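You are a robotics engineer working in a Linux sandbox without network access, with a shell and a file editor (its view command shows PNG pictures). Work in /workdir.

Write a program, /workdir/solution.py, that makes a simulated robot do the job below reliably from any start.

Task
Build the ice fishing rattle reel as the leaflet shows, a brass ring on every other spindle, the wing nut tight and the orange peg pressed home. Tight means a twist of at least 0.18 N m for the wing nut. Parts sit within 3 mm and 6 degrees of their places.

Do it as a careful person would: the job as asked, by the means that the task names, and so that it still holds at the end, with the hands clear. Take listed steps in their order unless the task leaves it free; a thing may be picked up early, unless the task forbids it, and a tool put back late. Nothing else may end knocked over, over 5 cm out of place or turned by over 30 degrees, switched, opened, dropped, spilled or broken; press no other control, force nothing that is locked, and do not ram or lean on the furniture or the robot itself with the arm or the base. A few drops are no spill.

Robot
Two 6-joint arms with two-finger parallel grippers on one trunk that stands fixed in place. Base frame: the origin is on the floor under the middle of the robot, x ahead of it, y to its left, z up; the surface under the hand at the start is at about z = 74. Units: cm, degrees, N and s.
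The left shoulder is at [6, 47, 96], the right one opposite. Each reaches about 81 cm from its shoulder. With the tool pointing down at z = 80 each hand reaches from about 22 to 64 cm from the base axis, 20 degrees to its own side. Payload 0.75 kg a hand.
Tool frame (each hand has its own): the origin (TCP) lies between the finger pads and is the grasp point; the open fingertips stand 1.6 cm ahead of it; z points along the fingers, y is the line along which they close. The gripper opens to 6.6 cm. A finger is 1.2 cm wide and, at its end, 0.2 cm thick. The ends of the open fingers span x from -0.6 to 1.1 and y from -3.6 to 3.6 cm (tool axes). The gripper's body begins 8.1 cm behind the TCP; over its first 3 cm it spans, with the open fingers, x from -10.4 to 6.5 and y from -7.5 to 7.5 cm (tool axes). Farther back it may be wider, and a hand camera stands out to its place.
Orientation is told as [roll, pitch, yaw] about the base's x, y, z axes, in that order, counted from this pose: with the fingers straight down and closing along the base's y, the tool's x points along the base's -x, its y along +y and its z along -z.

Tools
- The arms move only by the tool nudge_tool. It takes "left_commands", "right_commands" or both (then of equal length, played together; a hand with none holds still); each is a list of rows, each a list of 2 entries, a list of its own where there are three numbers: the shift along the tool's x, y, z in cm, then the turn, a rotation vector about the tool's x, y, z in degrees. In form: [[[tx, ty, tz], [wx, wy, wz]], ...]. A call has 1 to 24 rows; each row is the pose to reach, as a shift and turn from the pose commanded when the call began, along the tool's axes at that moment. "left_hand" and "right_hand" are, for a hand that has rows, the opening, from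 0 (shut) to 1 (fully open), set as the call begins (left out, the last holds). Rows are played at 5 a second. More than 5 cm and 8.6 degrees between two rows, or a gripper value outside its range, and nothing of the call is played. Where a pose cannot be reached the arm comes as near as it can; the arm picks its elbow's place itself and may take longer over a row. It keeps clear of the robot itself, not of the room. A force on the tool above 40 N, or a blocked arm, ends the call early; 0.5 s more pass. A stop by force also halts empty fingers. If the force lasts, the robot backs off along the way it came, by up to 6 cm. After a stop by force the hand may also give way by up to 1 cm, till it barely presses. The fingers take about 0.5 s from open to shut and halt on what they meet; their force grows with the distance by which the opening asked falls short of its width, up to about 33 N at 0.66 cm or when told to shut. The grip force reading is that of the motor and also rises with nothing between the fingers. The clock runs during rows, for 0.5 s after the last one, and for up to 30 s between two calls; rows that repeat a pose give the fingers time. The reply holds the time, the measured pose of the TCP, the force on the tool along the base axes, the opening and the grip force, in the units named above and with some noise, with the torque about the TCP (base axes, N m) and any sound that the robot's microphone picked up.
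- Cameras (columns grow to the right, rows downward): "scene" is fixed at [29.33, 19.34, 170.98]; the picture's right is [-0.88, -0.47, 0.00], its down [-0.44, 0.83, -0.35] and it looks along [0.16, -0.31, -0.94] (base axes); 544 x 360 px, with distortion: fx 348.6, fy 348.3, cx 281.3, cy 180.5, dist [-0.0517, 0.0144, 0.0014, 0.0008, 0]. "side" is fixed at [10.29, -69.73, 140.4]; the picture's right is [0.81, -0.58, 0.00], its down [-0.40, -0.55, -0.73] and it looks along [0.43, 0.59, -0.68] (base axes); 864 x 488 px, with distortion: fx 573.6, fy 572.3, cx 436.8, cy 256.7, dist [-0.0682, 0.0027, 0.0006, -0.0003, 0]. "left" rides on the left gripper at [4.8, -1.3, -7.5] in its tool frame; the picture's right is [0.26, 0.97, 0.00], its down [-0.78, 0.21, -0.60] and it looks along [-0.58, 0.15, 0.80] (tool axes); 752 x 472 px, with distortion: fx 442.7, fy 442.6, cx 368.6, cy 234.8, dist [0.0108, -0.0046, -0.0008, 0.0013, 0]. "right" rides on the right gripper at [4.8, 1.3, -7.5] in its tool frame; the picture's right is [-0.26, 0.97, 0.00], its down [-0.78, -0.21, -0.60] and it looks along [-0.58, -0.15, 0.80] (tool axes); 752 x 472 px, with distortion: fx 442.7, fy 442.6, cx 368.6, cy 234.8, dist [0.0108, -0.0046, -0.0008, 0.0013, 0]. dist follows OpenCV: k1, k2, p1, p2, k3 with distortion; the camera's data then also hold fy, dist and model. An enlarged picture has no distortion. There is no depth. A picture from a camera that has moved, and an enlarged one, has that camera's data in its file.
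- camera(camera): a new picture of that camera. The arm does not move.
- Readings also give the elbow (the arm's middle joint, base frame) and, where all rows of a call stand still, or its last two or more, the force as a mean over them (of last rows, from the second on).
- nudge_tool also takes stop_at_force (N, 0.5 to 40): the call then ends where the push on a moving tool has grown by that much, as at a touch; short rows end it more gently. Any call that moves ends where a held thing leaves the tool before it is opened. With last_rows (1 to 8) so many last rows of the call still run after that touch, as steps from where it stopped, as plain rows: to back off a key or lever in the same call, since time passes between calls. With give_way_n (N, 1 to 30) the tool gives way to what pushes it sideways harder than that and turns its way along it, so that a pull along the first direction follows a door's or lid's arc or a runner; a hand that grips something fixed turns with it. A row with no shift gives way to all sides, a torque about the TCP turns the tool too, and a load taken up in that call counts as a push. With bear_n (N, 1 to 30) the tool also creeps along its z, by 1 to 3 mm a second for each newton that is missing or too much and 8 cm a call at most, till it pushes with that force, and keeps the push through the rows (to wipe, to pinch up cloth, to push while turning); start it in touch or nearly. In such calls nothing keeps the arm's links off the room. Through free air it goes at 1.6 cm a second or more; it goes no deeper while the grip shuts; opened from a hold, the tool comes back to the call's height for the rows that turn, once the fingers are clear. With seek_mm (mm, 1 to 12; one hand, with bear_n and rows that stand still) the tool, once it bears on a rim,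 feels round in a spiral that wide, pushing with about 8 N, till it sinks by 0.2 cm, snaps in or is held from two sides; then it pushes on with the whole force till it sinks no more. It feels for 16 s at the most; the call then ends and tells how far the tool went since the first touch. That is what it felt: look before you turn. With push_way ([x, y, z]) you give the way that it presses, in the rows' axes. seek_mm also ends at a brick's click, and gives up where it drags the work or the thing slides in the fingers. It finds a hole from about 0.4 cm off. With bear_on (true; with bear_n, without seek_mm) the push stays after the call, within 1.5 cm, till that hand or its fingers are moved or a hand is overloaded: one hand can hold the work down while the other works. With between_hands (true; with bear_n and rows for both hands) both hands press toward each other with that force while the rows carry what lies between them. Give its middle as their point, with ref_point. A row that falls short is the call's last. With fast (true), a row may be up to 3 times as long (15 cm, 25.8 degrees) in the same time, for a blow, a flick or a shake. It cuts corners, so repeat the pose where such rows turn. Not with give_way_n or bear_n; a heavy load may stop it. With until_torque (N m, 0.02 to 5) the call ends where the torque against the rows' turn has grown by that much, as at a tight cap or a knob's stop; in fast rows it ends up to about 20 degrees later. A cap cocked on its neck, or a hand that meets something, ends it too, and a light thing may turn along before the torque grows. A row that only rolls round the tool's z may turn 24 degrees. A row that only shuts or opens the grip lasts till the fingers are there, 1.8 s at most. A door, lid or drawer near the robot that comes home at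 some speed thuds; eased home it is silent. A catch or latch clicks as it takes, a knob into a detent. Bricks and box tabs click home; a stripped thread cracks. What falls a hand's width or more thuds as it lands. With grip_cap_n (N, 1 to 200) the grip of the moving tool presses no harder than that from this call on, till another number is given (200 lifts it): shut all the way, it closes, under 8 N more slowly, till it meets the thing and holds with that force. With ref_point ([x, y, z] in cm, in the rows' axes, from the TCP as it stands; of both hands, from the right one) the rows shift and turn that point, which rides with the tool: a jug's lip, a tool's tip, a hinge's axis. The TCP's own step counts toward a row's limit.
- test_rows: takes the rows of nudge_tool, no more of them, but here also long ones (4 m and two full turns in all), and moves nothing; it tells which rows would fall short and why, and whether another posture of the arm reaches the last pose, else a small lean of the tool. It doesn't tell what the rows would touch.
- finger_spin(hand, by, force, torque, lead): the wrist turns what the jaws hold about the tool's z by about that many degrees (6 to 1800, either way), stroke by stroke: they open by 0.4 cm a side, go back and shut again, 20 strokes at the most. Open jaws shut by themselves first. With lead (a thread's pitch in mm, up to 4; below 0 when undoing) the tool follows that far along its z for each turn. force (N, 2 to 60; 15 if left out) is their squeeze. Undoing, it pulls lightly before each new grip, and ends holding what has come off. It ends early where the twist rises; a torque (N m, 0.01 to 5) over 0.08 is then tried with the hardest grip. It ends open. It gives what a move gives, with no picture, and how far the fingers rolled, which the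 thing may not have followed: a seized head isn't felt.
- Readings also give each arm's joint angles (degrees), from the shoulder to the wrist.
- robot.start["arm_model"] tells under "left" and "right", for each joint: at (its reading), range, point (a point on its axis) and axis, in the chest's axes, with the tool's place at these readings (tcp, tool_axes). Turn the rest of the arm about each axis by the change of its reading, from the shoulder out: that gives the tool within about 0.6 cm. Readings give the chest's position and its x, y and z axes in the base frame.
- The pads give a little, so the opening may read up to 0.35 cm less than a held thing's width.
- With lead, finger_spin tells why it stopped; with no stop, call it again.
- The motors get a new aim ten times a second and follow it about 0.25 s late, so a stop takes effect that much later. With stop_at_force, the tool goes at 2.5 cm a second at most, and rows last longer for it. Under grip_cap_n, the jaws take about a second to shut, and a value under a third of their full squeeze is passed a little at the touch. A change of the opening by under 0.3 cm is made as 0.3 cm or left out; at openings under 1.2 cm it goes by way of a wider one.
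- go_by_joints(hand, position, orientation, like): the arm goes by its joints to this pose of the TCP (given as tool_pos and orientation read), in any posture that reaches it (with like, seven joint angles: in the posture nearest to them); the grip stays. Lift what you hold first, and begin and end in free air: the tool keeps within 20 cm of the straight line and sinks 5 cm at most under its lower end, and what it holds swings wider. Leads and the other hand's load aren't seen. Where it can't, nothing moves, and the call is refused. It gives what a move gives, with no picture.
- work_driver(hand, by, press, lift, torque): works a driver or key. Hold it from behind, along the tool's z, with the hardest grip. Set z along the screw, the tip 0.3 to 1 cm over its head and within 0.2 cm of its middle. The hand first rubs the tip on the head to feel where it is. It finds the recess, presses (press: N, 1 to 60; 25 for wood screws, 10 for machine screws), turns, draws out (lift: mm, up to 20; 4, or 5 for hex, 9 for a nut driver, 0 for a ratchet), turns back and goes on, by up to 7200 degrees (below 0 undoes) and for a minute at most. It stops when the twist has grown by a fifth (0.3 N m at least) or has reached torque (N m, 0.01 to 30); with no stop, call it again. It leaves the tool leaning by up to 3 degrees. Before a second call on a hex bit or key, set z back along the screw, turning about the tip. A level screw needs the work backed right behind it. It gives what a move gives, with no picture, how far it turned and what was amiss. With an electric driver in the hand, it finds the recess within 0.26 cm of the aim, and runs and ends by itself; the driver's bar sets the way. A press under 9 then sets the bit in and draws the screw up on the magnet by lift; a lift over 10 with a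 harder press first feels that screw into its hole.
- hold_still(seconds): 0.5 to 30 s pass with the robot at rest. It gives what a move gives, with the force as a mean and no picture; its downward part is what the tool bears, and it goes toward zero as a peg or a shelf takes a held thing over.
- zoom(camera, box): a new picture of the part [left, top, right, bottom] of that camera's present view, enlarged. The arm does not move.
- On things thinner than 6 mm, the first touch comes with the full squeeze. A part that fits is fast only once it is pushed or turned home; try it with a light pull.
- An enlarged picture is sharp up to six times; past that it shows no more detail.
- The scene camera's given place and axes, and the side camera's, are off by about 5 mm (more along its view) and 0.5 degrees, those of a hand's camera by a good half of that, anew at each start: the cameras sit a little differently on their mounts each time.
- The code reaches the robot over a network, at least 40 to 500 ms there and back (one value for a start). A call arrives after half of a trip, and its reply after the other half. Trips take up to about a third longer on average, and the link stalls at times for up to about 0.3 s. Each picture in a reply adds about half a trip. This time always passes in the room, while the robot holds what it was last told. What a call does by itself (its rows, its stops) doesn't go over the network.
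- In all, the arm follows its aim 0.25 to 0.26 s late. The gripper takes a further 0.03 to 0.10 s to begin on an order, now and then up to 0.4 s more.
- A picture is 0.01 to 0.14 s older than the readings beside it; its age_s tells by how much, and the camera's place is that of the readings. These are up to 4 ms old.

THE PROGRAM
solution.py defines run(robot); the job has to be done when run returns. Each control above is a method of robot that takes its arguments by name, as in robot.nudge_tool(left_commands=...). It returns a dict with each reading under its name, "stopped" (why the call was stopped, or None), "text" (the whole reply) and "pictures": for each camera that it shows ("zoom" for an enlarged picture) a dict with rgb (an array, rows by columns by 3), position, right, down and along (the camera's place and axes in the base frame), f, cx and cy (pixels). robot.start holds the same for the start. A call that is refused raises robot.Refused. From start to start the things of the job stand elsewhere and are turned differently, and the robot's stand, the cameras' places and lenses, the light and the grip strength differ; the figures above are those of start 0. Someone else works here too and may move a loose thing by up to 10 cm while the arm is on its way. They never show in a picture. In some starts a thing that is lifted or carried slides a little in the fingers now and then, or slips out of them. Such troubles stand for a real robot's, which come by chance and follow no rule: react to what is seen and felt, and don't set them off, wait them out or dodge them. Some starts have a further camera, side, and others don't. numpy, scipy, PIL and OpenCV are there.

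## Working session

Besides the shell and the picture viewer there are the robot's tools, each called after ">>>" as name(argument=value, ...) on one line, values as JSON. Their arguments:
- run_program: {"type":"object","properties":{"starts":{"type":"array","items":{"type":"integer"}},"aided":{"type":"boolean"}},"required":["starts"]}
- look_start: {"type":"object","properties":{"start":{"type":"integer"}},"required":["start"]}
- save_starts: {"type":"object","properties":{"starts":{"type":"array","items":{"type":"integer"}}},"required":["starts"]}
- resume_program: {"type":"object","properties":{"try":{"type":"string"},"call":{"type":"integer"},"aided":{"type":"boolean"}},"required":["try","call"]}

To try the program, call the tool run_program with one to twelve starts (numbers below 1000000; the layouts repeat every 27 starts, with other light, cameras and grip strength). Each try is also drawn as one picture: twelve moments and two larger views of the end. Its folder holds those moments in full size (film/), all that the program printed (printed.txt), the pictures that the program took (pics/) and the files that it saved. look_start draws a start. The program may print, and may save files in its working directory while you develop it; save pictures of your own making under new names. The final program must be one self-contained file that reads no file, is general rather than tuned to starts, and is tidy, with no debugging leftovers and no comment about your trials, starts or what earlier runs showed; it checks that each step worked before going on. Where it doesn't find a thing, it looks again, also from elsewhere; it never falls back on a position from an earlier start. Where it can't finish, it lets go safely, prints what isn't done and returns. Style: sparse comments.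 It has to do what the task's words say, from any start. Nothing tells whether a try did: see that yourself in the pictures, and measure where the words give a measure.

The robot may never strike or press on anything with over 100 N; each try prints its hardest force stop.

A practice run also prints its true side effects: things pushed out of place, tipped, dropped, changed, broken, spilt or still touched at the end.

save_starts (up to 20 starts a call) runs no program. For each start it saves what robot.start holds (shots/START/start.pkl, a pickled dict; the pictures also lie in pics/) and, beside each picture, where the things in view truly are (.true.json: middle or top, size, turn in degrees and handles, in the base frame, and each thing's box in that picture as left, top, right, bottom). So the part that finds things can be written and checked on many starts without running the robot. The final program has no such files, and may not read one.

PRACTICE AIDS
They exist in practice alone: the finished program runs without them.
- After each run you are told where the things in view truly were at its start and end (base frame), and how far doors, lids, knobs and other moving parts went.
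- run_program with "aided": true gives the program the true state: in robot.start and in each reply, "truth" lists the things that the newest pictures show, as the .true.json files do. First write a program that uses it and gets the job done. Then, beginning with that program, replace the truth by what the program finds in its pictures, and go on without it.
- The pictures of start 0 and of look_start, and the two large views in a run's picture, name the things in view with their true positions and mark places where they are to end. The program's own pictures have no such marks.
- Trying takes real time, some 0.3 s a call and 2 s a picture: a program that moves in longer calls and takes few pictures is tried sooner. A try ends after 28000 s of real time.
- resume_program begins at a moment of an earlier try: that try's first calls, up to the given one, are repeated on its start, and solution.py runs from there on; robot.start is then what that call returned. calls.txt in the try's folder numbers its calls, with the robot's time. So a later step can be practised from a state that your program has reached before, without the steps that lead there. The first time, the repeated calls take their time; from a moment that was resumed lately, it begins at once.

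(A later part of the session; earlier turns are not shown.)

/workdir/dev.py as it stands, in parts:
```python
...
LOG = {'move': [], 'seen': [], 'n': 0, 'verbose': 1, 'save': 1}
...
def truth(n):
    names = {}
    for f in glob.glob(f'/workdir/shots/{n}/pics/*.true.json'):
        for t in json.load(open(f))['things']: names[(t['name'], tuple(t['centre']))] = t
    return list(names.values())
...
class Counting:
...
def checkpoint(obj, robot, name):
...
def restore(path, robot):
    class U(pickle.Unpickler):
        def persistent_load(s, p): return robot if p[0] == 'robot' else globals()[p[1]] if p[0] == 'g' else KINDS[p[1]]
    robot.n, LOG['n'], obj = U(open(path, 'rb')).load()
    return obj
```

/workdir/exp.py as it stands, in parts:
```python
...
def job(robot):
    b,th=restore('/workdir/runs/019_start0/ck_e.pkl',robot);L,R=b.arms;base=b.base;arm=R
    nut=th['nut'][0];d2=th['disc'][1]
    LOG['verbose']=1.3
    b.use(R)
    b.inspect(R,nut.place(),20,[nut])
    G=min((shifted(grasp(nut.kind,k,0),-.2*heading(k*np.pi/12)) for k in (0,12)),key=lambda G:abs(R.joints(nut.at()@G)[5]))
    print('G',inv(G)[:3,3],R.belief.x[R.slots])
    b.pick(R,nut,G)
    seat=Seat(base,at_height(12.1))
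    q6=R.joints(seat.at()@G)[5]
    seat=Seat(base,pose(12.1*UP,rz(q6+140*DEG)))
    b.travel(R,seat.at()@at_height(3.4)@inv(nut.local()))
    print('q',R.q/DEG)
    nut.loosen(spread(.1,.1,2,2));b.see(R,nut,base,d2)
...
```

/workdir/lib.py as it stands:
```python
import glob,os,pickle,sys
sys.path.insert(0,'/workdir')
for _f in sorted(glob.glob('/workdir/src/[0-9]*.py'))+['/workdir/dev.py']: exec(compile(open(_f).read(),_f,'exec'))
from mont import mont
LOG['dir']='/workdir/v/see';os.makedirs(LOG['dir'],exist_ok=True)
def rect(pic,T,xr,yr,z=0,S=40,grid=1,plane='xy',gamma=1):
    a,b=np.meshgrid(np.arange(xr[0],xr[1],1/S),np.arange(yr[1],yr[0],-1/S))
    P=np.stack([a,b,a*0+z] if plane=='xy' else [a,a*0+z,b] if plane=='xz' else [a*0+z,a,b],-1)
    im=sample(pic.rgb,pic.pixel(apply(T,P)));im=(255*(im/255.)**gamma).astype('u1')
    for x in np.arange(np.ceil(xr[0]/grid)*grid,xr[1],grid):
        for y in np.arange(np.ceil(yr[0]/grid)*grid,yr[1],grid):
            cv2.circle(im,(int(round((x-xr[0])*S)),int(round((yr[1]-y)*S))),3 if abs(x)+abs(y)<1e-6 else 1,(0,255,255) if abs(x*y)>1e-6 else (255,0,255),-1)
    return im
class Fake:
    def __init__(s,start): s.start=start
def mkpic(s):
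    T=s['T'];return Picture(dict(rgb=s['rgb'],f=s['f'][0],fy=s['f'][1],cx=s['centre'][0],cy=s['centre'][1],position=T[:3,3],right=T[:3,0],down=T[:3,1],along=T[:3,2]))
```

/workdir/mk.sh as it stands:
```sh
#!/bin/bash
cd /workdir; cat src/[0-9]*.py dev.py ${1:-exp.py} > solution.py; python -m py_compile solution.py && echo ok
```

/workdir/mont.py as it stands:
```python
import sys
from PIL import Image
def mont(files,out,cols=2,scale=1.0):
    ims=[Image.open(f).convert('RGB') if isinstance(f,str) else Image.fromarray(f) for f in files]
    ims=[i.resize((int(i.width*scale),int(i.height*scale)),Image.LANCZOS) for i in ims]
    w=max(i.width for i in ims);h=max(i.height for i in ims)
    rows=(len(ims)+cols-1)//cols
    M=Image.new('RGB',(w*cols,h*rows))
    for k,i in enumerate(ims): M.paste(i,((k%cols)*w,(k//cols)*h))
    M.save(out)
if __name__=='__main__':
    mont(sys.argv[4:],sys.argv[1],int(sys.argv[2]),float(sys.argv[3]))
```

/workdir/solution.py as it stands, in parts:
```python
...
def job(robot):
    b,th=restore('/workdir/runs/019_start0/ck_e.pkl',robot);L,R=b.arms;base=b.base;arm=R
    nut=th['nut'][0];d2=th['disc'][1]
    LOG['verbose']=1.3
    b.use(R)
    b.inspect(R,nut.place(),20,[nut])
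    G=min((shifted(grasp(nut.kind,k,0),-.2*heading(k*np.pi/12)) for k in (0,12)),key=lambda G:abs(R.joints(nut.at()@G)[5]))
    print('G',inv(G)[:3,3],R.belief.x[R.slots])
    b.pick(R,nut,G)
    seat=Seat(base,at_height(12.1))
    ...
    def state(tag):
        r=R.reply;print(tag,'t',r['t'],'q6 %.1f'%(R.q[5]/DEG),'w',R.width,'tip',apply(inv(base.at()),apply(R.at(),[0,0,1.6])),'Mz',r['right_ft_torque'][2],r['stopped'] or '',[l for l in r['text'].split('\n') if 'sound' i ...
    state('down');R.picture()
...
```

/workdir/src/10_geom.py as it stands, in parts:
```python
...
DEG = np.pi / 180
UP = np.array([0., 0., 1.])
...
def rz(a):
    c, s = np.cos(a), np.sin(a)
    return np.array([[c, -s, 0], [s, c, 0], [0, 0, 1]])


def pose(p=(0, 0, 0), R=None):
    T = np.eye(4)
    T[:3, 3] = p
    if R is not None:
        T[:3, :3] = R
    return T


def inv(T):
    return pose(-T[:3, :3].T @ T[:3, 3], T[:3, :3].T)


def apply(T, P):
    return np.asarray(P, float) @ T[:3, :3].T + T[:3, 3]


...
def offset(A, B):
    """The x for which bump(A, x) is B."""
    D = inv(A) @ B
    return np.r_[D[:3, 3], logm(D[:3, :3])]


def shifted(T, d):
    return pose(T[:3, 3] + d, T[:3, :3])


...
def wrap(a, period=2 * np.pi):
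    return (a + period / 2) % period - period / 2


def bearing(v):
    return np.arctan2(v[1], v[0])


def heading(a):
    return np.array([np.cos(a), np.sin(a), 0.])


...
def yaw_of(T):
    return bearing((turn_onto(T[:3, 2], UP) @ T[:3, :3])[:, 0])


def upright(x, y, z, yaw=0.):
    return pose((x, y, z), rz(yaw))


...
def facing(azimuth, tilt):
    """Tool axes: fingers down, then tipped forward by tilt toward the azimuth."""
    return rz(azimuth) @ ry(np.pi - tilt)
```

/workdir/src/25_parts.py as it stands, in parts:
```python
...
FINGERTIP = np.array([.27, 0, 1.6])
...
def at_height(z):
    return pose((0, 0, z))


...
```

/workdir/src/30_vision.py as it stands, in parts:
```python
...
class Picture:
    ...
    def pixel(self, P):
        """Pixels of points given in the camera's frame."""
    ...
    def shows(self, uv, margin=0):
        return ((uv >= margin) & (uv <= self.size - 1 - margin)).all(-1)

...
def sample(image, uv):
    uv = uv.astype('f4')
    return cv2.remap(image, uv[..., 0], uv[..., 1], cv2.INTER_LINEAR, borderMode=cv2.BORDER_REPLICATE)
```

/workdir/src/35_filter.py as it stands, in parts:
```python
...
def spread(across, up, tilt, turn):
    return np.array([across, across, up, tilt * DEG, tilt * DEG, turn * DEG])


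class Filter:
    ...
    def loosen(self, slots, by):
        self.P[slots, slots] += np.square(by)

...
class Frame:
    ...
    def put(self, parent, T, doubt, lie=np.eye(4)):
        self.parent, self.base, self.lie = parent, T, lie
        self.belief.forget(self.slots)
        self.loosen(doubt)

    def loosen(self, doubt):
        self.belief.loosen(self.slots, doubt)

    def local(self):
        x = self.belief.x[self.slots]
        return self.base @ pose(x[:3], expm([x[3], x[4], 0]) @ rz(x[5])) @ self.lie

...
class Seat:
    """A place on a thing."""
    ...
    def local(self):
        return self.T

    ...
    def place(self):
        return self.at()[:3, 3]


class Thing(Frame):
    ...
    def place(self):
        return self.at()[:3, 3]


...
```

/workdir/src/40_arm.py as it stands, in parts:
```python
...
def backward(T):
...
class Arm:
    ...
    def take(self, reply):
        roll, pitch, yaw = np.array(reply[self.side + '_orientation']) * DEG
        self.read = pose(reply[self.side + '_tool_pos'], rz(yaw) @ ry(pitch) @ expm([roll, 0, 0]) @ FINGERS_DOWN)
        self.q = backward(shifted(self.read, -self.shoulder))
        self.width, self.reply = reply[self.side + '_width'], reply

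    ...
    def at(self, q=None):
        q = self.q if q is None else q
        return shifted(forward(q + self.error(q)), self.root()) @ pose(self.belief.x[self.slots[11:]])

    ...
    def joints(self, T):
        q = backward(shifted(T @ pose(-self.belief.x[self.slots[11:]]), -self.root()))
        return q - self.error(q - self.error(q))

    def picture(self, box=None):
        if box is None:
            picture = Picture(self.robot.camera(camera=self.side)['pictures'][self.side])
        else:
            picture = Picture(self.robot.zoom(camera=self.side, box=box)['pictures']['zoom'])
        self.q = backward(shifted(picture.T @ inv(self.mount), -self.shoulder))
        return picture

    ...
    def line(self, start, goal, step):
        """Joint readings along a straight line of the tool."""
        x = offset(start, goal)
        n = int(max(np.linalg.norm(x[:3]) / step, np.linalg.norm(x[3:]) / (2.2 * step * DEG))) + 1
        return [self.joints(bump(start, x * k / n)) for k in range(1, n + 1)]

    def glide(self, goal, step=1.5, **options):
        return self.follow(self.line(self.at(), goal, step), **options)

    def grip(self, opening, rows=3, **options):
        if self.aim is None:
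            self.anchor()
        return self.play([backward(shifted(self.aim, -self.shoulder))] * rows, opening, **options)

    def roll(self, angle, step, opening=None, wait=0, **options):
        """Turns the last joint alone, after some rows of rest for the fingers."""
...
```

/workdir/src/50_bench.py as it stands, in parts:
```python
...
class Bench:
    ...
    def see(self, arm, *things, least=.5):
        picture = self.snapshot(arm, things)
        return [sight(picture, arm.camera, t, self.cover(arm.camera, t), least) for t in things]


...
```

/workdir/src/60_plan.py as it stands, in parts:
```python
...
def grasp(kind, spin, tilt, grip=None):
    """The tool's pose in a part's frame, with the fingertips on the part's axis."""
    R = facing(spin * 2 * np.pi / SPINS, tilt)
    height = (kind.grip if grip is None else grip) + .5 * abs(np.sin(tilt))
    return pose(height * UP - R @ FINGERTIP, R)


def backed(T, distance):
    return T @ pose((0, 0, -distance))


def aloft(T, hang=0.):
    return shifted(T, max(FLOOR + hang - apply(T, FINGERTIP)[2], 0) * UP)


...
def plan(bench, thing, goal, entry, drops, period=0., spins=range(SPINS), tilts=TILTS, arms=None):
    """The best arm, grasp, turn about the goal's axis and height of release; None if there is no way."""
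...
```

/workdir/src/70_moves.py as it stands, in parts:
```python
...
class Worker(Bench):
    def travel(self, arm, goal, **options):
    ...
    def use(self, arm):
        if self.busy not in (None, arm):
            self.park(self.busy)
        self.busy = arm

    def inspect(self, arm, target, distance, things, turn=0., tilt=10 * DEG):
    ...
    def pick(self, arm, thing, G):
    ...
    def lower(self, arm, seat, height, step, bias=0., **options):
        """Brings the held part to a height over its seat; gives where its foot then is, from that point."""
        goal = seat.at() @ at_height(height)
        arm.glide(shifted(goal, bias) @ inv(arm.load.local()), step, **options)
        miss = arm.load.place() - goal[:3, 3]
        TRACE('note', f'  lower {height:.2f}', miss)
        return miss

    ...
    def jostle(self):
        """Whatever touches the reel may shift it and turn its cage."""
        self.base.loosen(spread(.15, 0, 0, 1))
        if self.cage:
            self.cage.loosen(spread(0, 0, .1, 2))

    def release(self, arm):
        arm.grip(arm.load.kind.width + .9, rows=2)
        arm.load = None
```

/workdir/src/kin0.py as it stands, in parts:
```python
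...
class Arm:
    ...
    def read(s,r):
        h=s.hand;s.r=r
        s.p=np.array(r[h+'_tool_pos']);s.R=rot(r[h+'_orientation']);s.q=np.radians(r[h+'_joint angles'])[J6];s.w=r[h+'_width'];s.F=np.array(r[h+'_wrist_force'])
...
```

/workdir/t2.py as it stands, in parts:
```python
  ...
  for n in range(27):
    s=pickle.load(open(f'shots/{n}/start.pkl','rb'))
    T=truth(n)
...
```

View /workdir/v/m.png

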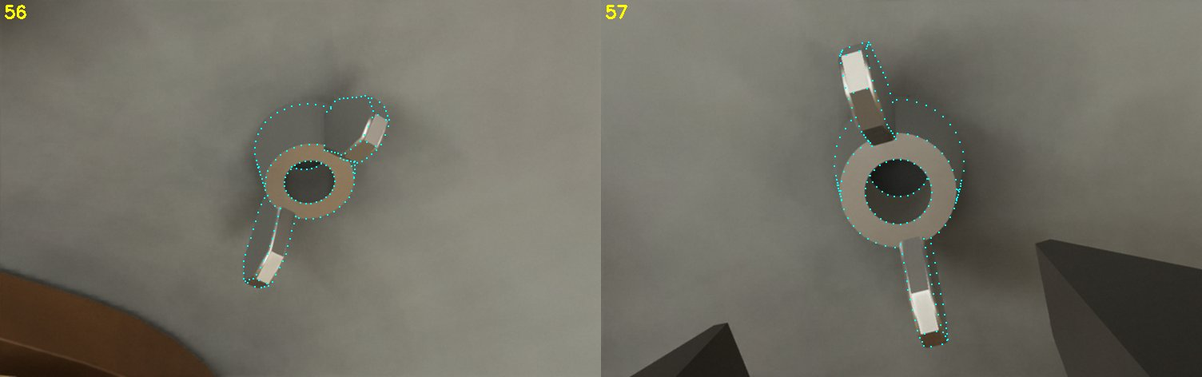

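```bash
cd /workdir; python - <<'EOF'
s=open('exp.py').read()
s=s.replace("""    G=min((shifted""","""    goal=upright(44,-36,74,20*DEG)
    a,G,turn,drop=plan(b,nut,goal,0,[0],np.pi,spins=[23,0,1,11,12,13])
    b.pick(a,nut,G);goal=goal@pose(R=rz(turn))
    b.travel(a,goal@at_height(2)@inv(nut.local()));a.glide(goal@inv(nut.local()),.5,free=False)
    b.release(a);nut.put(None,goal,spread(.3,.02,.1,5));b.use(R)
    G=min((shifted""")
open('exp.py','w').write(s)
EOF
./mk.sh
```

```text
ok
```

>>> resume_program(try="019_start0", call=254)

```text
start 0: the program ran to its end; ended at 603 s after 35 calls; force stops 0; side effects: rr nut is still touched; picture: runs/021_start0/film.png
truly, at the start (base frame, cm): reel arm middle [47.4, -9.6, 80.5], turned -82.0 degrees; nylon spacer middle [42.9, 7.4, 74.6], turned 10.0 degrees; reel disc middle [46.1, 21.3, 75.2], turned -91.0 degrees; reel disc middle [61.9, 16.7, 75.2], turned 3.0 degrees; hub sleeve middle [33.1, 9.2, 75.6], turned -179.0 degrees; cage spindle middle [55.8, -26.4, 78.5], turned -95.0 degrees; cage spindle middle [60.2, -26.8, 78.5], turned -95.0 degrees; cage spindle middle [55.5, -30.4, 78.5], turned -95.0 degrees; cage spindle middle [59.8, -30.8, 78.5], turned -95.0 degrees; cage spindle middle [55.1, -34.4, 78.5], turned -95.0 degrees; cage spindle middle [59.5, -34.8, 78.5], turned -95.0 degrees; rattle ring middle [59.5, -18.3, 74.6], turned 106.0 degrees; rattle ring middle [65.8, -13.3, 74.6], turned -169.0 degrees; rattle ring middle [64.9, -23.7, 74.6], turned 8.0 degrees; drag washer middle [36.2, -14.8, 76.2], turned -91.0 degrees; steel collar middle [36.2, -19.3, 76.2], turned -91.0 degrees
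truly, at the end (base frame, cm): reel arm middle [41.5, -11.5, 80.6], turned -153.0 degrees; reel disc middle [46.8, -8.8, 78.5], turned -101.0 degrees; reel disc middle [46.8, -8.9, 84.1], turned -41.0 degrees; cage spindle middle [46.0, -13.2, 80.5], turned -89.0 degrees; cage spindle middle [50.9, -7.4, 80.6], turned -96.0 degrees; cage spindle middle [47.6, -4.5, 80.7], turned -161.0 degrees; cage spindle middle [43.4, -6.0, 80.7], turned -120.0 degrees; cage spindle middle [42.6, -10.3, 80.6], turned -138.0 degrees; rattle ring middle [45.8, -13.2, 78.8], turned 139.0 degrees; rattle ring middle [43.3, -6.0, 79.0], turned -62.0 degrees; drag washer middle [46.8, -9.0, 85.5], turned -155.0 degrees; steel collar middle [46.8, -9.0, 86.0], turned 177.0 degrees; wing nut middle [46.8, -9.0, 87.8], turned -91.0 degrees; line guide peg middle [33.9, -40.5, 74.8], turned 137.0 degrees; parts board middle [30.9, -20.8, 75.4], turned -63.0 degrees; spindle stand middle [57.7, -30.4, 75.1], turned -94.0 degrees
  [56] seen wing nut share 0.82 odd 1.6 [-0.17  0.29  0.  ] [ 0.   -0.    4.73]
PLAN wing nut [35.83 -6.52 74.  ] right tilt -20 k 11 j 23 drop 0 costs 1.75 0.00
  [57] seen wing nut share 0.69 odd 5.1 [-0.12 -0.02 -0.01] [0.   0.02 0.16]
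  gripped wing nut 1.54 [-0.08  0.04 -0.09]
G [0.07 0.   1.75] [-0.   -0.   -0.    0.01  0.03 -0.03  0.   -0.   -0.   -0.   -0.16  0.09  0.07 -0.03]
  [58] seen wing nut share 0.77 odd 1.3 [-0.08  0.06  0.01] [ 0.    0.   -5.34]
  gripped wing nut 1.62 [-0.15 -0.04  0.07]
q [  45.44   50.49   38.08   -0.3    89.98 -139.87]
  [59] seen wing nut share 0.87 odd 0.2 [0.01 0.   0.06] [ 0.51  0.01 -0.04]
  [59] seen reel arm share 0.85 odd 1.8 [-0.03  0.03 -0.  ] [0.01 0.01 0.18]
  [59] seen disc share 0.84 odd 0.3 [ 0.   -0.01 -0.01] [-0.02  0.01 -0.01]
in hand [-0.08 -0.    1.63] [ 0.    0.01 -1.  ]
CK f 275
  lower 1.40 [0.11 0.02 0.07]
  lower 0.45 [0.17 0.07 0.5 ]
down t 572.4 q6 -140.1 w 1.62 tip [-0.07  0.24 13.08] Mz 0.0  []
turn t 577.1 q6 -50.5 w 1.57 tip [ 0.24 -0.01 12.9 ] Mz 0.04  []
turn t 580.2 q6 39.3 w 1.57 tip [-0.44 -0.53 12.83] Mz 0.07  []
turn t 583.2 q6 129.6 w 1.57 tip [-0.71 -0.25 12.84] Mz 0.06  []
back t 586.5 q6 -49.5 w 5.18 tip [-0.04 -0.33 12.11] Mz -0.01  []
  [60] miss reel arm share 0.00 odd 0.0
  nut [-0.65 -0.33 12.77] [ 0. -0.  1.] yaw -89.3
turn t 597.1 q6 129.3 w 0.25 tip [ 0.04  0.1  12.99] Mz 0.02  []
turn t 602.8 q6 -43.6 w 0.25 tip [-0.03  0.09 13.32] Mz -0.08 stopped in row 7 (right hand): the torque grew by the amount asked; the commanded pose is now the measured one []
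CK g 288
  [61] miss reel arm share 0.00 odd 0.0
yaw -89.33495697413197
```

```bash
cd /workdir; ls runs/021_start0/pics | tail -8; python mont.py v/m.png 3 0.66 runs/021_start0/see059.jpg $(ls runs/021_start0/pics/*.png | tail -4)
```

```text
324_right.json
324_right.png
328_right.json
328_right.png
330_zoom.json
330_zoom.png
336_zoom.json
336_zoom.png
```

View /workdir/v/m.png

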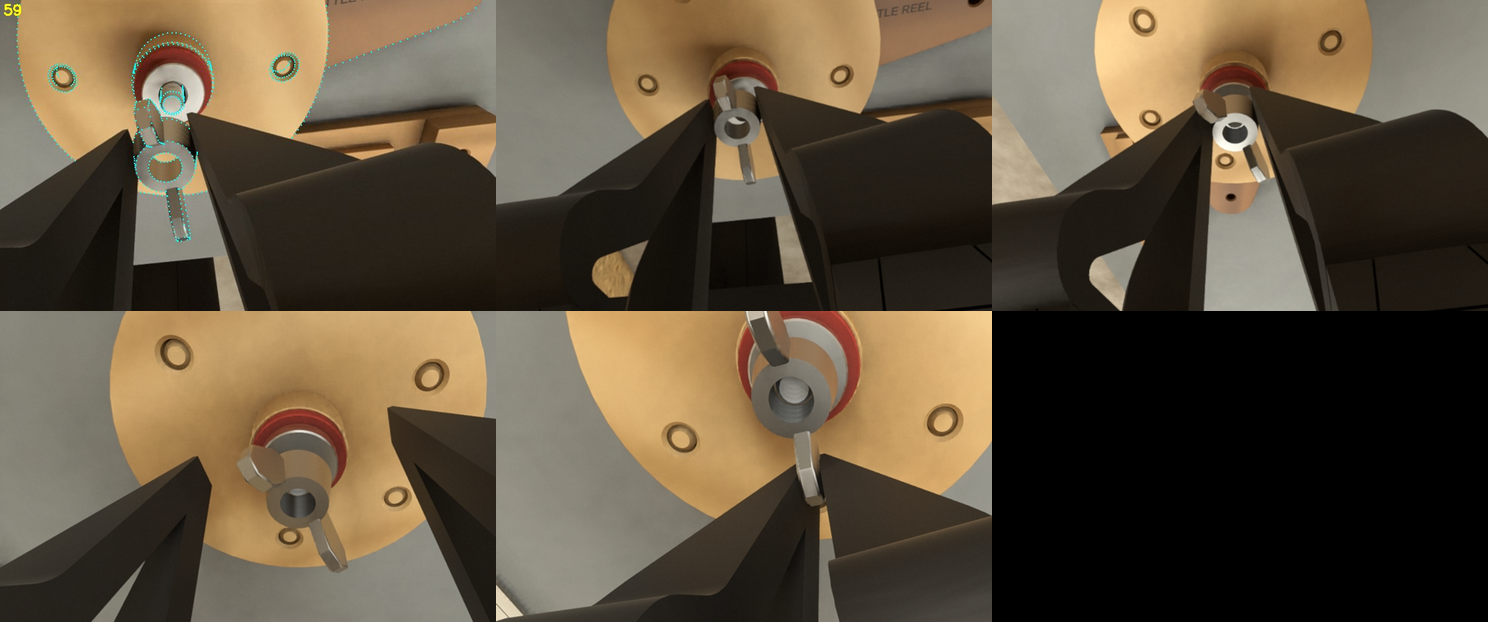

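```bash
cd /workdir
cat > lay.py <<'EOF'
from lib import *
ims=[]
S=3.3
for n in range(27):
    st=pickle.load(open(f'shots/{n}/start.pkl','rb'));pic=Picture(st['pictures']['scene'])
    a,b=np.meshgrid(np.arange(68,-52,-1/S),np.arange(80,12,-1/S))
    P=np.stack([b,a,a*0+74],-1);uv=pic.pixel(apply(inv(pic.T),P));im=sample(pic.rgb,uv);im[~pic.shows(uv)]=0
    px=lambda p:(int((68-p[1])*S),int((80-p[0])*S))
    for sy in(47,-47):
        cv2.circle(im,px((6,sy)),int(57*S),(0,255,0),1);cv2.circle(im,px((6,sy)),int(67*S),(255,255,0),1)
    for t in truth(n):
        c=np.array(t['centre']);nm=t['name'].split()[1]
        if nm=='arm':
            h=heading(t['yaw']*DEG);c=c-5.85*h;cv2.circle(im,px(c),int(5.5*S),(255,0,0),1);cv2.line(im,px(c),px(c+17*h),(255,0,0),2)
        else: cv2.circle(im,px(c),int((6 if nm=='disc' else 1.1)*S),(0,255,255),1)
    cv2.putText(im,str(n),(3,16),0,.6,(255,255,255),2);ims.append(im)
ims.append(ims[0]*0)
cv2.imwrite('v/lay.png',np.vstack([np.hstack(ims[i:i+4]) for i in range(0,28,4)])[...,::-1])
EOF
python lay.py
```

```text
(no output)
```

View /workdir/v/lay.png

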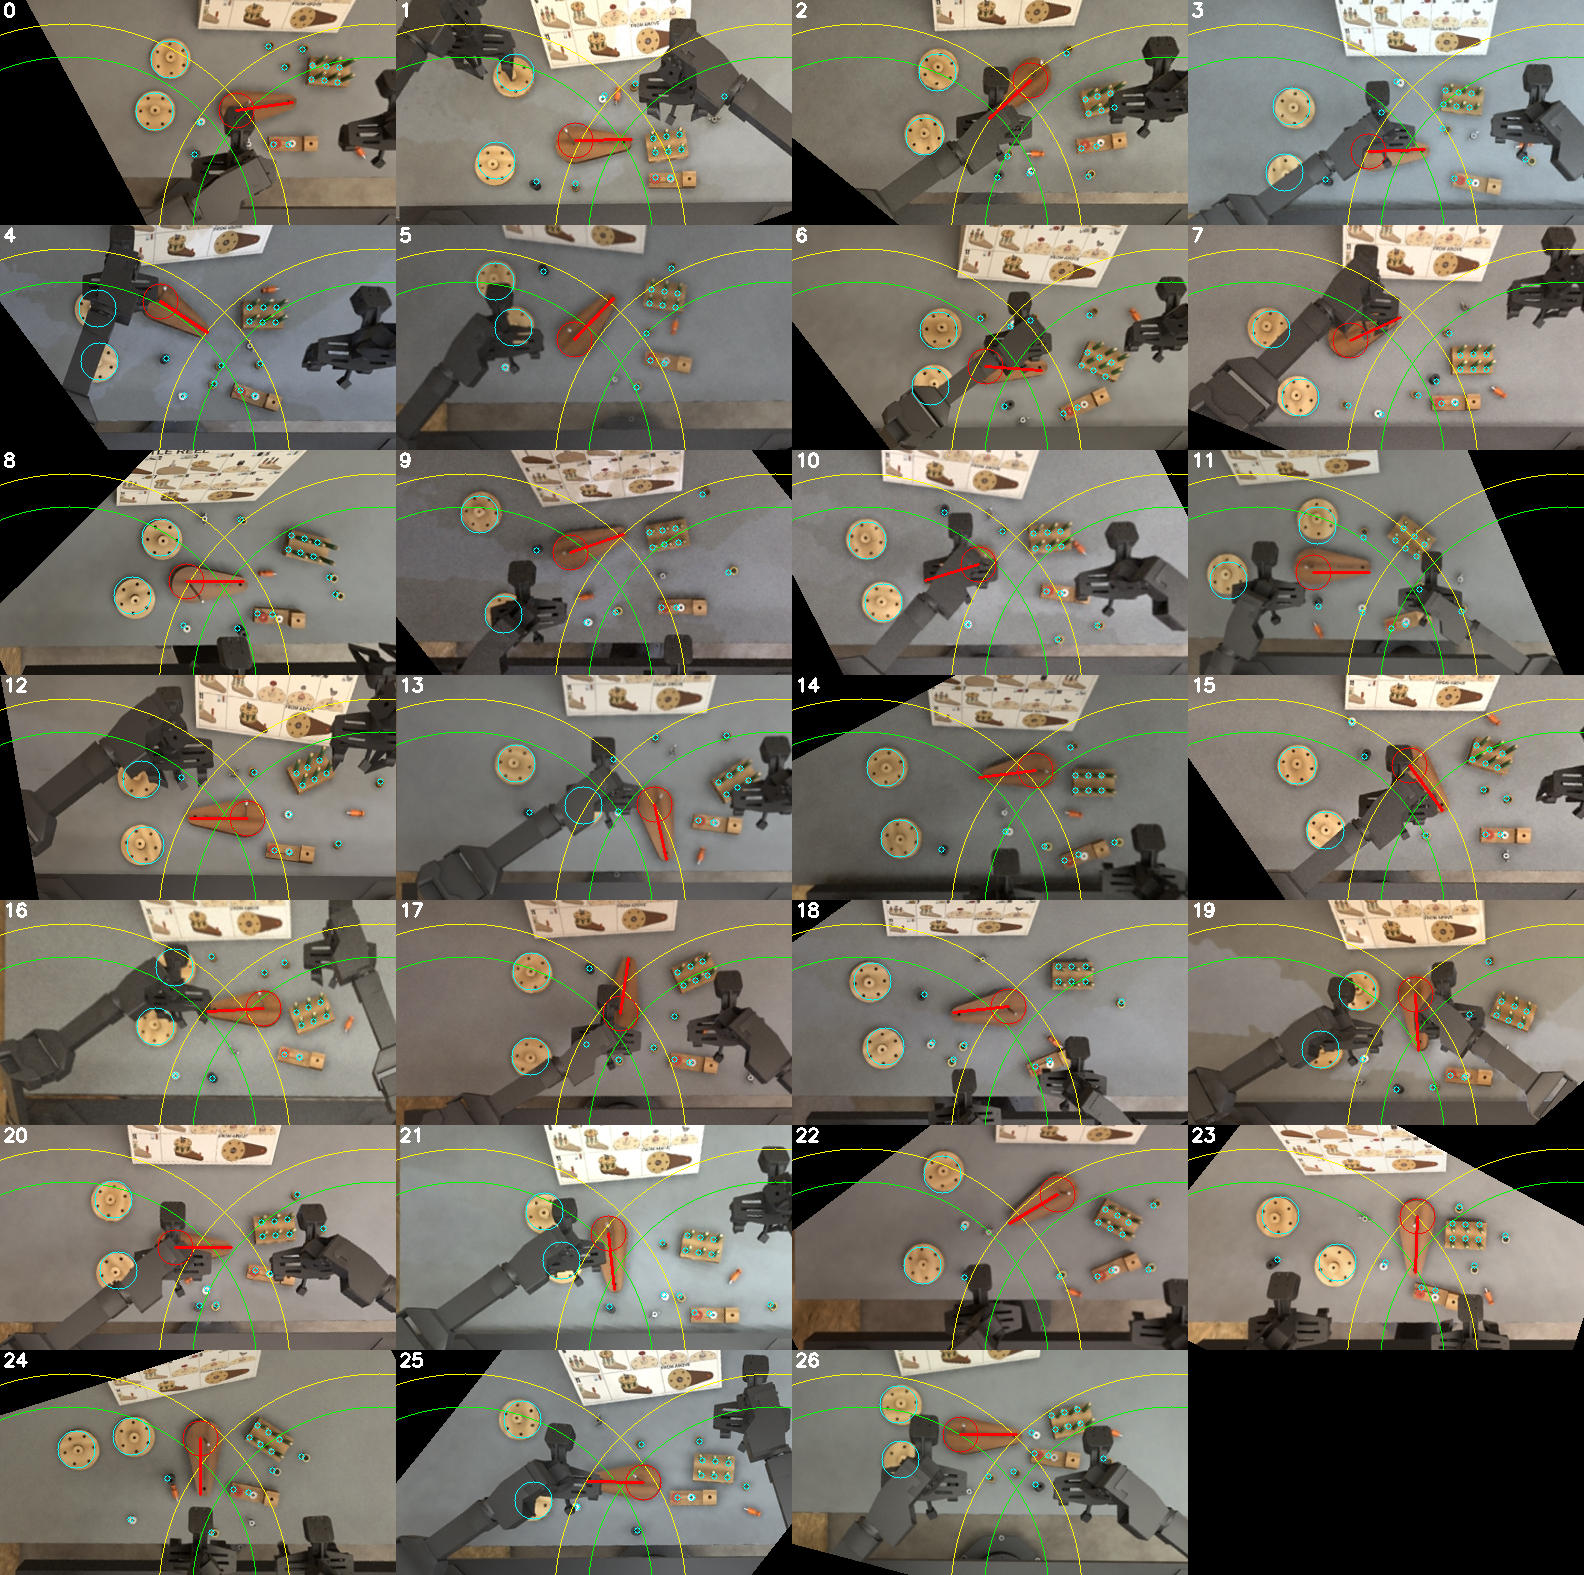

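```bash
cd /workdir; cat > exp.py <<'EOF'
def run(robot):
    try: job(Counting(robot))
    except Trouble as e: print('TROUBLE',e)
    finally: pickle.dump(LOG,open('log.pkl','wb'))
def job(robot):
    b,th=restore('/workdir/runs/019_start0/ck_e.pkl',robot);L,R=b.arms;base=b.base
    nut=th['nut'][0];d2=th['disc'][1]
    b.use(L)
    b.inspect(L,nut.place(),20,[nut])
    goal=upright(36,26,74,-30*DEG)
    a,G,turn,drop=plan(b,nut,goal,0,[0],np.pi,spins=[23,0,1,11,12,13])
    b.pick(a,nut,G);goal=goal@pose(R=rz(turn))
    b.travel(a,goal@at_height(2)@inv(nut.local()));a.glide(goal@inv(nut.local()),.5,free=False)
    b.release(a);nut.put(None,goal,spread(.3,.02,.1,5));b.use(L)
    G=min((shifted(grasp(nut.kind,k,0),-.15*heading(k*np.pi/12)) for k in (0,12)),key=lambda G:abs(L.joints(nut.at()@G)[5]))
    b.pick(L,nut,G);L.glide(aloft(L.at(),3),2)
    Rm=facing(np.pi,25*DEG);H=pose([14.5,0,.6]-Rm@FINGERTIP,Rm)
    b.travel(R,backed(base.at()@H,6),opening=6.6);b.see(R,base,d2)
    R.glide(base.at()@H,.8,free=False);R.grip(0);print('w',R.width)
    for k in range(2):
        R.take(robot.hold_still(seconds=3));print('w',R.width)
    held=inv(R.at())@base.at()
    goal=upright(43,6,74.05,-89*DEG)
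    R.glide(goal@inv(held),1,free=False);print('w',R.width,'dragged',offset(goal,R.at()@held))
    base.put(None,upright(*(R.at()@held)[:2,3],74,yaw_of(R.at()@held)),spread(.6,.05,.5,3));was=base.at();b.see(R,base,d2);print('slid',offset(was,base.at()))
    seat=Seat(base,at_height(12.1))
    q6=L.joints(seat.at()@G)[5]
    seat=Seat(base,pose(12.1*UP,rz(q6+120*DEG)))
    b.travel(L,seat.at()@at_height(3.4)@inv(nut.local()))
    print('q',L.q/DEG,R.q/DEG)
    nut.loosen(spread(.1,.1,2,2));b.jostle();b.see(L,nut,base,d2)
    print('in hand',nut.local()[:3,3],nut.local()[:3,2])
    checkpoint((b,th,seat),robot,'f')
    b.lower(L,seat,1.4,.5)
    b.lower(L,seat,.6,.3,free=False)
    def state(tag):
        r=L.reply;R.take(r);lag=(backward(shifted(L.aim,-L.shoulder))[5]-L.q[5])/DEG if L.aim is not None else 99
        print(tag,'q6 %.0f lag %.1f'%(L.q[5]/DEG,lag),'w',L.width,R.width,'tip',apply(inv(base.at()),apply(L.at(),[0,0,1.6])),'Mz',r['left_ft_torque'][2],r['right_ft_torque'][2],'Ryaw',r['right_orientation'][2],(r['stopped'] or '')[:60],[l for l in r['text'].split('\n') if 'sound' in l or 'heard' in l])
    state('down')
    for k in range(3):
        L.roll(80*DEG,10*DEG,until_torque=.15);state('turn')
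    nut.put(base,inv(base.at())@nut.at(),spread(.1,.2,2,20));L.load=None
    L.roll(-180*DEG,23*DEG,opening=5.2,wait=3)
    for k in range(18):
        if k%3==0:
            b.jostle();nut.loosen(spread(.02,.15,1,15));b.see(L,base,nut)
            print('  nut',nut.local()[:3,3],'wings',round(wrap(yaw_of(nut.at())-bearing(L.at()[:3,0]),np.pi)/DEG),'base',base.place(),round(yaw_of(base.at())/DEG,1))
            T=L.at();p=apply(base.at(),nut.local()[2,3]*UP)
            L.glide(pose(p+1.75*UP,facing(bearing(-T[:3,0]),0)),.3)
        stop=L.roll(180*DEG,10*DEG,opening=0,wait=4,until_torque=.15);state('turn')
        if stop: break
        L.roll(-180*DEG,23*DEG,opening=5.2,wait=3)
    checkpoint((b,th,seat),robot,'g')
    L.picture()
EOF
./mk.sh
```

```text
ok
```

>>> resume_program(try="019_start0", call=254)

```text
start 0: the program ran to its end; ended at 781 s after 85 calls; force stops 0; side effects: rr arm is still touched; picture: runs/022_start0/film.png
truly, at the start (base frame, cm): reel arm middle [47.4, -9.6, 80.5], turned -82.0 degrees; nylon spacer middle [42.9, 7.4, 74.6], turned 10.0 degrees; reel disc middle [46.1, 21.3, 75.2], turned -91.0 degrees; reel disc middle [61.9, 16.7, 75.2], turned 3.0 degrees; hub sleeve middle [33.1, 9.2, 75.6], turned -179.0 degrees; cage spindle middle [55.8, -26.4, 78.5], turned -95.0 degrees; cage spindle middle [60.2, -26.8, 78.5], turned -95.0 degrees; cage spindle middle [55.5, -30.4, 78.5], turned -95.0 degrees; cage spindle middle [59.8, -30.8, 78.5], turned -95.0 degrees; cage spindle middle [55.1, -34.4, 78.5], turned -95.0 degrees; cage spindle middle [59.5, -34.8, 78.5], turned -95.0 degrees; rattle ring middle [59.5, -18.3, 74.6], turned 106.0 degrees; rattle ring middle [65.8, -13.3, 74.6], turned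 -169.0 degrees; rattle ring middle [64.9, -23.7, 74.6], turned 8.0 degrees; drag washer middle [36.2, -14.8, 76.2], turned -91.0 degrees; steel collar middle [36.2, -19.3, 76.2], turned -91.0 degrees
truly, at the end (base frame, cm): reel arm middle [45.7, 0.0, 80.5], turned -95.0 degrees; nylon spacer middle [46.2, 5.8, 76.6], turned -79.0 degrees; reel disc middle [46.2, 5.8, 78.4], turned -41.0 degrees; reel disc middle [46.2, 5.8, 84.0], turned 19.0 degrees; hub sleeve middle [46.2, 5.8, 81.2], turned 173.0 degrees; cage spindle middle [49.6, 2.9, 80.5], turned -30.0 degrees; cage spindle middle [50.4, 7.2, 80.5], turned -83.0 degrees; cage spindle middle [47.1, 10.1, 80.5], turned -30.0 degrees; cage spindle middle [42.9, 8.7, 80.5], turned -84.0 degrees; cage spindle middle [42.1, 4.3, 80.6], turned -53.0 degrees; cage spindle middle [45.4, 1.5, 80.5], turned -74.0 degrees; rattle ring middle [49.6, 2.8, 78.8], turned -161.0 degrees; rattle ring middle [42.1, 4.2, 78.9], turned -11.0 degrees; drag washer middle [46.2, 5.8, 85.4], turned -110.0 degrees; steel collar middle [46.3, 5.8, 85.9], turned -125.0 degrees; wing nut middle [36.5, 26.0, 75.0], turned 149.0 degrees
.24 -0.03 13.3 ] Mz 0.01 -0.05 Ryaw 88.3  []
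turn q6 119 lag 0.4 w 0.0 4.76 tip [-0.22  0.15 13.37] Mz -0.01 -0.06 Ryaw 88.3  []
  [62] miss reel arm share 0.00 odd 0.0
  [62] miss wing nut share 0.00 odd 0.0
  nut [-0.23  0.17 13.32] wings 1 base [45.6   4.8  74.01] -92.9
turn q6 119 lag 0.3 w 0.0 4.76 tip [-0.18  0.32 13.05] Mz 0.0 -0.04 Ryaw 88.3  []
turn q6 119 lag 0.2 w 0.0 4.76 tip [-0.23  0.31 13.44] Mz 0.0 0.03 Ryaw 88.3  []
turn q6 119 lag 0.4 w 0.0 4.73 tip [-0.26  0.33 13.55] Mz -0.01 0.02 Ryaw 88.2  []
  [63] miss reel arm share 0.00 odd 0.0
  [63] miss wing nut share 0.00 odd 0.0
  nut [-0.23  0.17 13.32] wings 1 base [45.6   4.8  74.01] -92.9
turn q6 119 lag 0.3 w 0.0 4.73 tip [-0.3  -0.03 13.83] Mz -0.01 0.03 Ryaw 88.3  []
turn q6 119 lag 0.3 w 0.0 4.73 tip [-0.21  0.04 14.31] Mz 0.04 0.0 Ryaw 88.3  []
turn q6 119 lag 0.4 w 0.0 4.73 tip [-0.17  0.09 14.25] Mz -0.02 -0.03 Ryaw 88.3  []
  [64] miss wing nut share 0.00 odd 0.0
  nut [-0.23  0.17 13.32] wings -2 base [45.79  5.19 74.01] -95.9
turn q6 120 lag 0.6 w 0.7 4.7 tip [-0.19 -0.23 12.85] Mz 0.04 -0.16 Ryaw 87.8  []
turn q6 120 lag 0.3 w 0.7 4.7 tip [-0.36 -0.12 12.61] Mz 0.04 -0.18 Ryaw 87.8  []
turn q6 120 lag 0.5 w 0.7 4.68 tip [-0.29 -0.21 12.56] Mz 0.04 -0.24 Ryaw 87.4  []
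  [65] miss reel arm share 0.00 odd 0.0
  [65] miss wing nut share 0.00 odd 0.0
  nut [-0.23  0.17 13.32] wings -2 base [45.79  5.19 74.01] -95.9
turn q6 120 lag 0.2 w 0.0 4.68 tip [-0.05  0.3  14.12] Mz 0.01 -0.21 Ryaw 88.4  []
turn q6 120 lag 0.4 w 0.0 4.68 tip [ 0.    0.31 14.61] Mz 0.0 -0.16 Ryaw 88.4  []
turn q6 120 lag 0.2 w 0.0 4.68 tip [ 0.01  0.33 14.58] Mz 0.04 -0.14 Ryaw 88.4  []
  [66] seen reel arm share 0.64 odd 5.6 [-0.48  0.16  0.  ] [-0.02 -0.    0.03]
  [66] miss wing nut share 0.00 odd 0.0
  nut [-0.23  0.17 13.32] wings -4 base [46.01  5.64 74.01] -97.7
turn q6 121 lag 0.2 w 0.0 4.68 tip [-0.22  0.08 13.12] Mz -0.01 -0.15 Ryaw 88.4  []
turn q6 120 lag 0.7 w 0.7 4.65 tip [-0.01 -0.4  12.75] Mz 0.04 -0.09 Ryaw 87.9  []
turn q6 120 lag 0.4 w 0.7 4.56 tip [-0.16 -0.34 12.79] Mz 0.02 -0.17 Ryaw 87.5  []
  [67] miss reel arm share 0.00 odd 0.0
  [67] miss wing nut share 0.00 odd 0.0
  nut [-0.23  0.17 13.32] wings -4 base [46.01  5.64 74.01] -97.7
turn q6 120 lag 0.4 w 0.0 4.56 tip [-0.05  0.27 13.88] Mz 0.05 -0.23 Ryaw 88.2  []
turn q6 121 lag 0.2 w 0.0 4.56 tip [-0.09  0.31 14.56] Mz 0.0 -0.11 Ryaw 88.3  []
turn q6 121 lag 0.2 w 0.0 4.56 tip [-0.11  0.24 14.2 ] Mz -0.01 -0.17 Ryaw 88.3  []
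CK g 338
```

```bash
cd /workdir; head -24 runs/022_start0/printed.txt; python mont.py v/m.png 3 0.6 $(ls runs/022_start0/see0{56,57,58,59,60,61}.jpg)
```

```text
PLAN wing nut [35.74 -6.7  74.  ] left tilt -20 k 11 j 23 drop 0 costs 2.54 0.00
  [57] seen wing nut share 0.75 odd 19.0 [-0.26 -0.26  0.01] [ 0.11 -0.14  0.02]
  gripped wing nut 1.54 [ 0.12  0.16 -0.01]
  gripped wing nut 1.62 [-0.09  0.01  0.1 ]
   STOPPED stopped in row 7 (left hand): the held thing left the tool; the commanded pose is now the measured one
w 4.79
w 4.79
w 4.79
w 4.76 dragged [ 1.44  1.54 -0.49  0.   -0.01 -0.03]
  [60] miss disc share 0.00 odd 0.0
slid [-0.19  1.06 -0.02  0.   -0.   -0.05]
q [ -46.18   54.49   30.62   -1.48   93.24 -119.7 ] [ 36.67  43.81  86.42  30.19  37.23 -73.36]
  [61] miss wing nut share 0.00 odd 0.0
in hand [ 0.03 -0.    1.65] [ 0.  0. -1.]
CK f 284
  lower 1.40 [ 0.15 -0.08  0.31]
  lower 0.60 [ 0.14 -0.02  0.31]
down q6 -121 lag -0.1 w 0.0 4.76 tip [-0.02  0.14 13.05] Mz -0.01 -0.11 Ryaw 88.2  []
turn q6 -41 lag 0.3 w 0.0 4.76 tip [-0.11 -0.06 13.56] Mz -0.01 -0.03 Ryaw 88.2  []
turn q6 39 lag 0.2 w 0.0 4.76 tip [-0.24 -0.03 13.3 ] Mz 0.01 -0.05 Ryaw 88.3  []
turn q6 119 lag 0.4 w 0.0 4.76 tip [-0.22  0.15 13.37] Mz -0.01 -0.06 Ryaw 88.3  []
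  [62] miss reel arm share 0.00 odd 0.0
  [62] miss wing nut share 0.00 odd 0.0
  nut [-0.23  0.17 13.32] wings 1 base [45.6   4.8  74.01] -92.9
```

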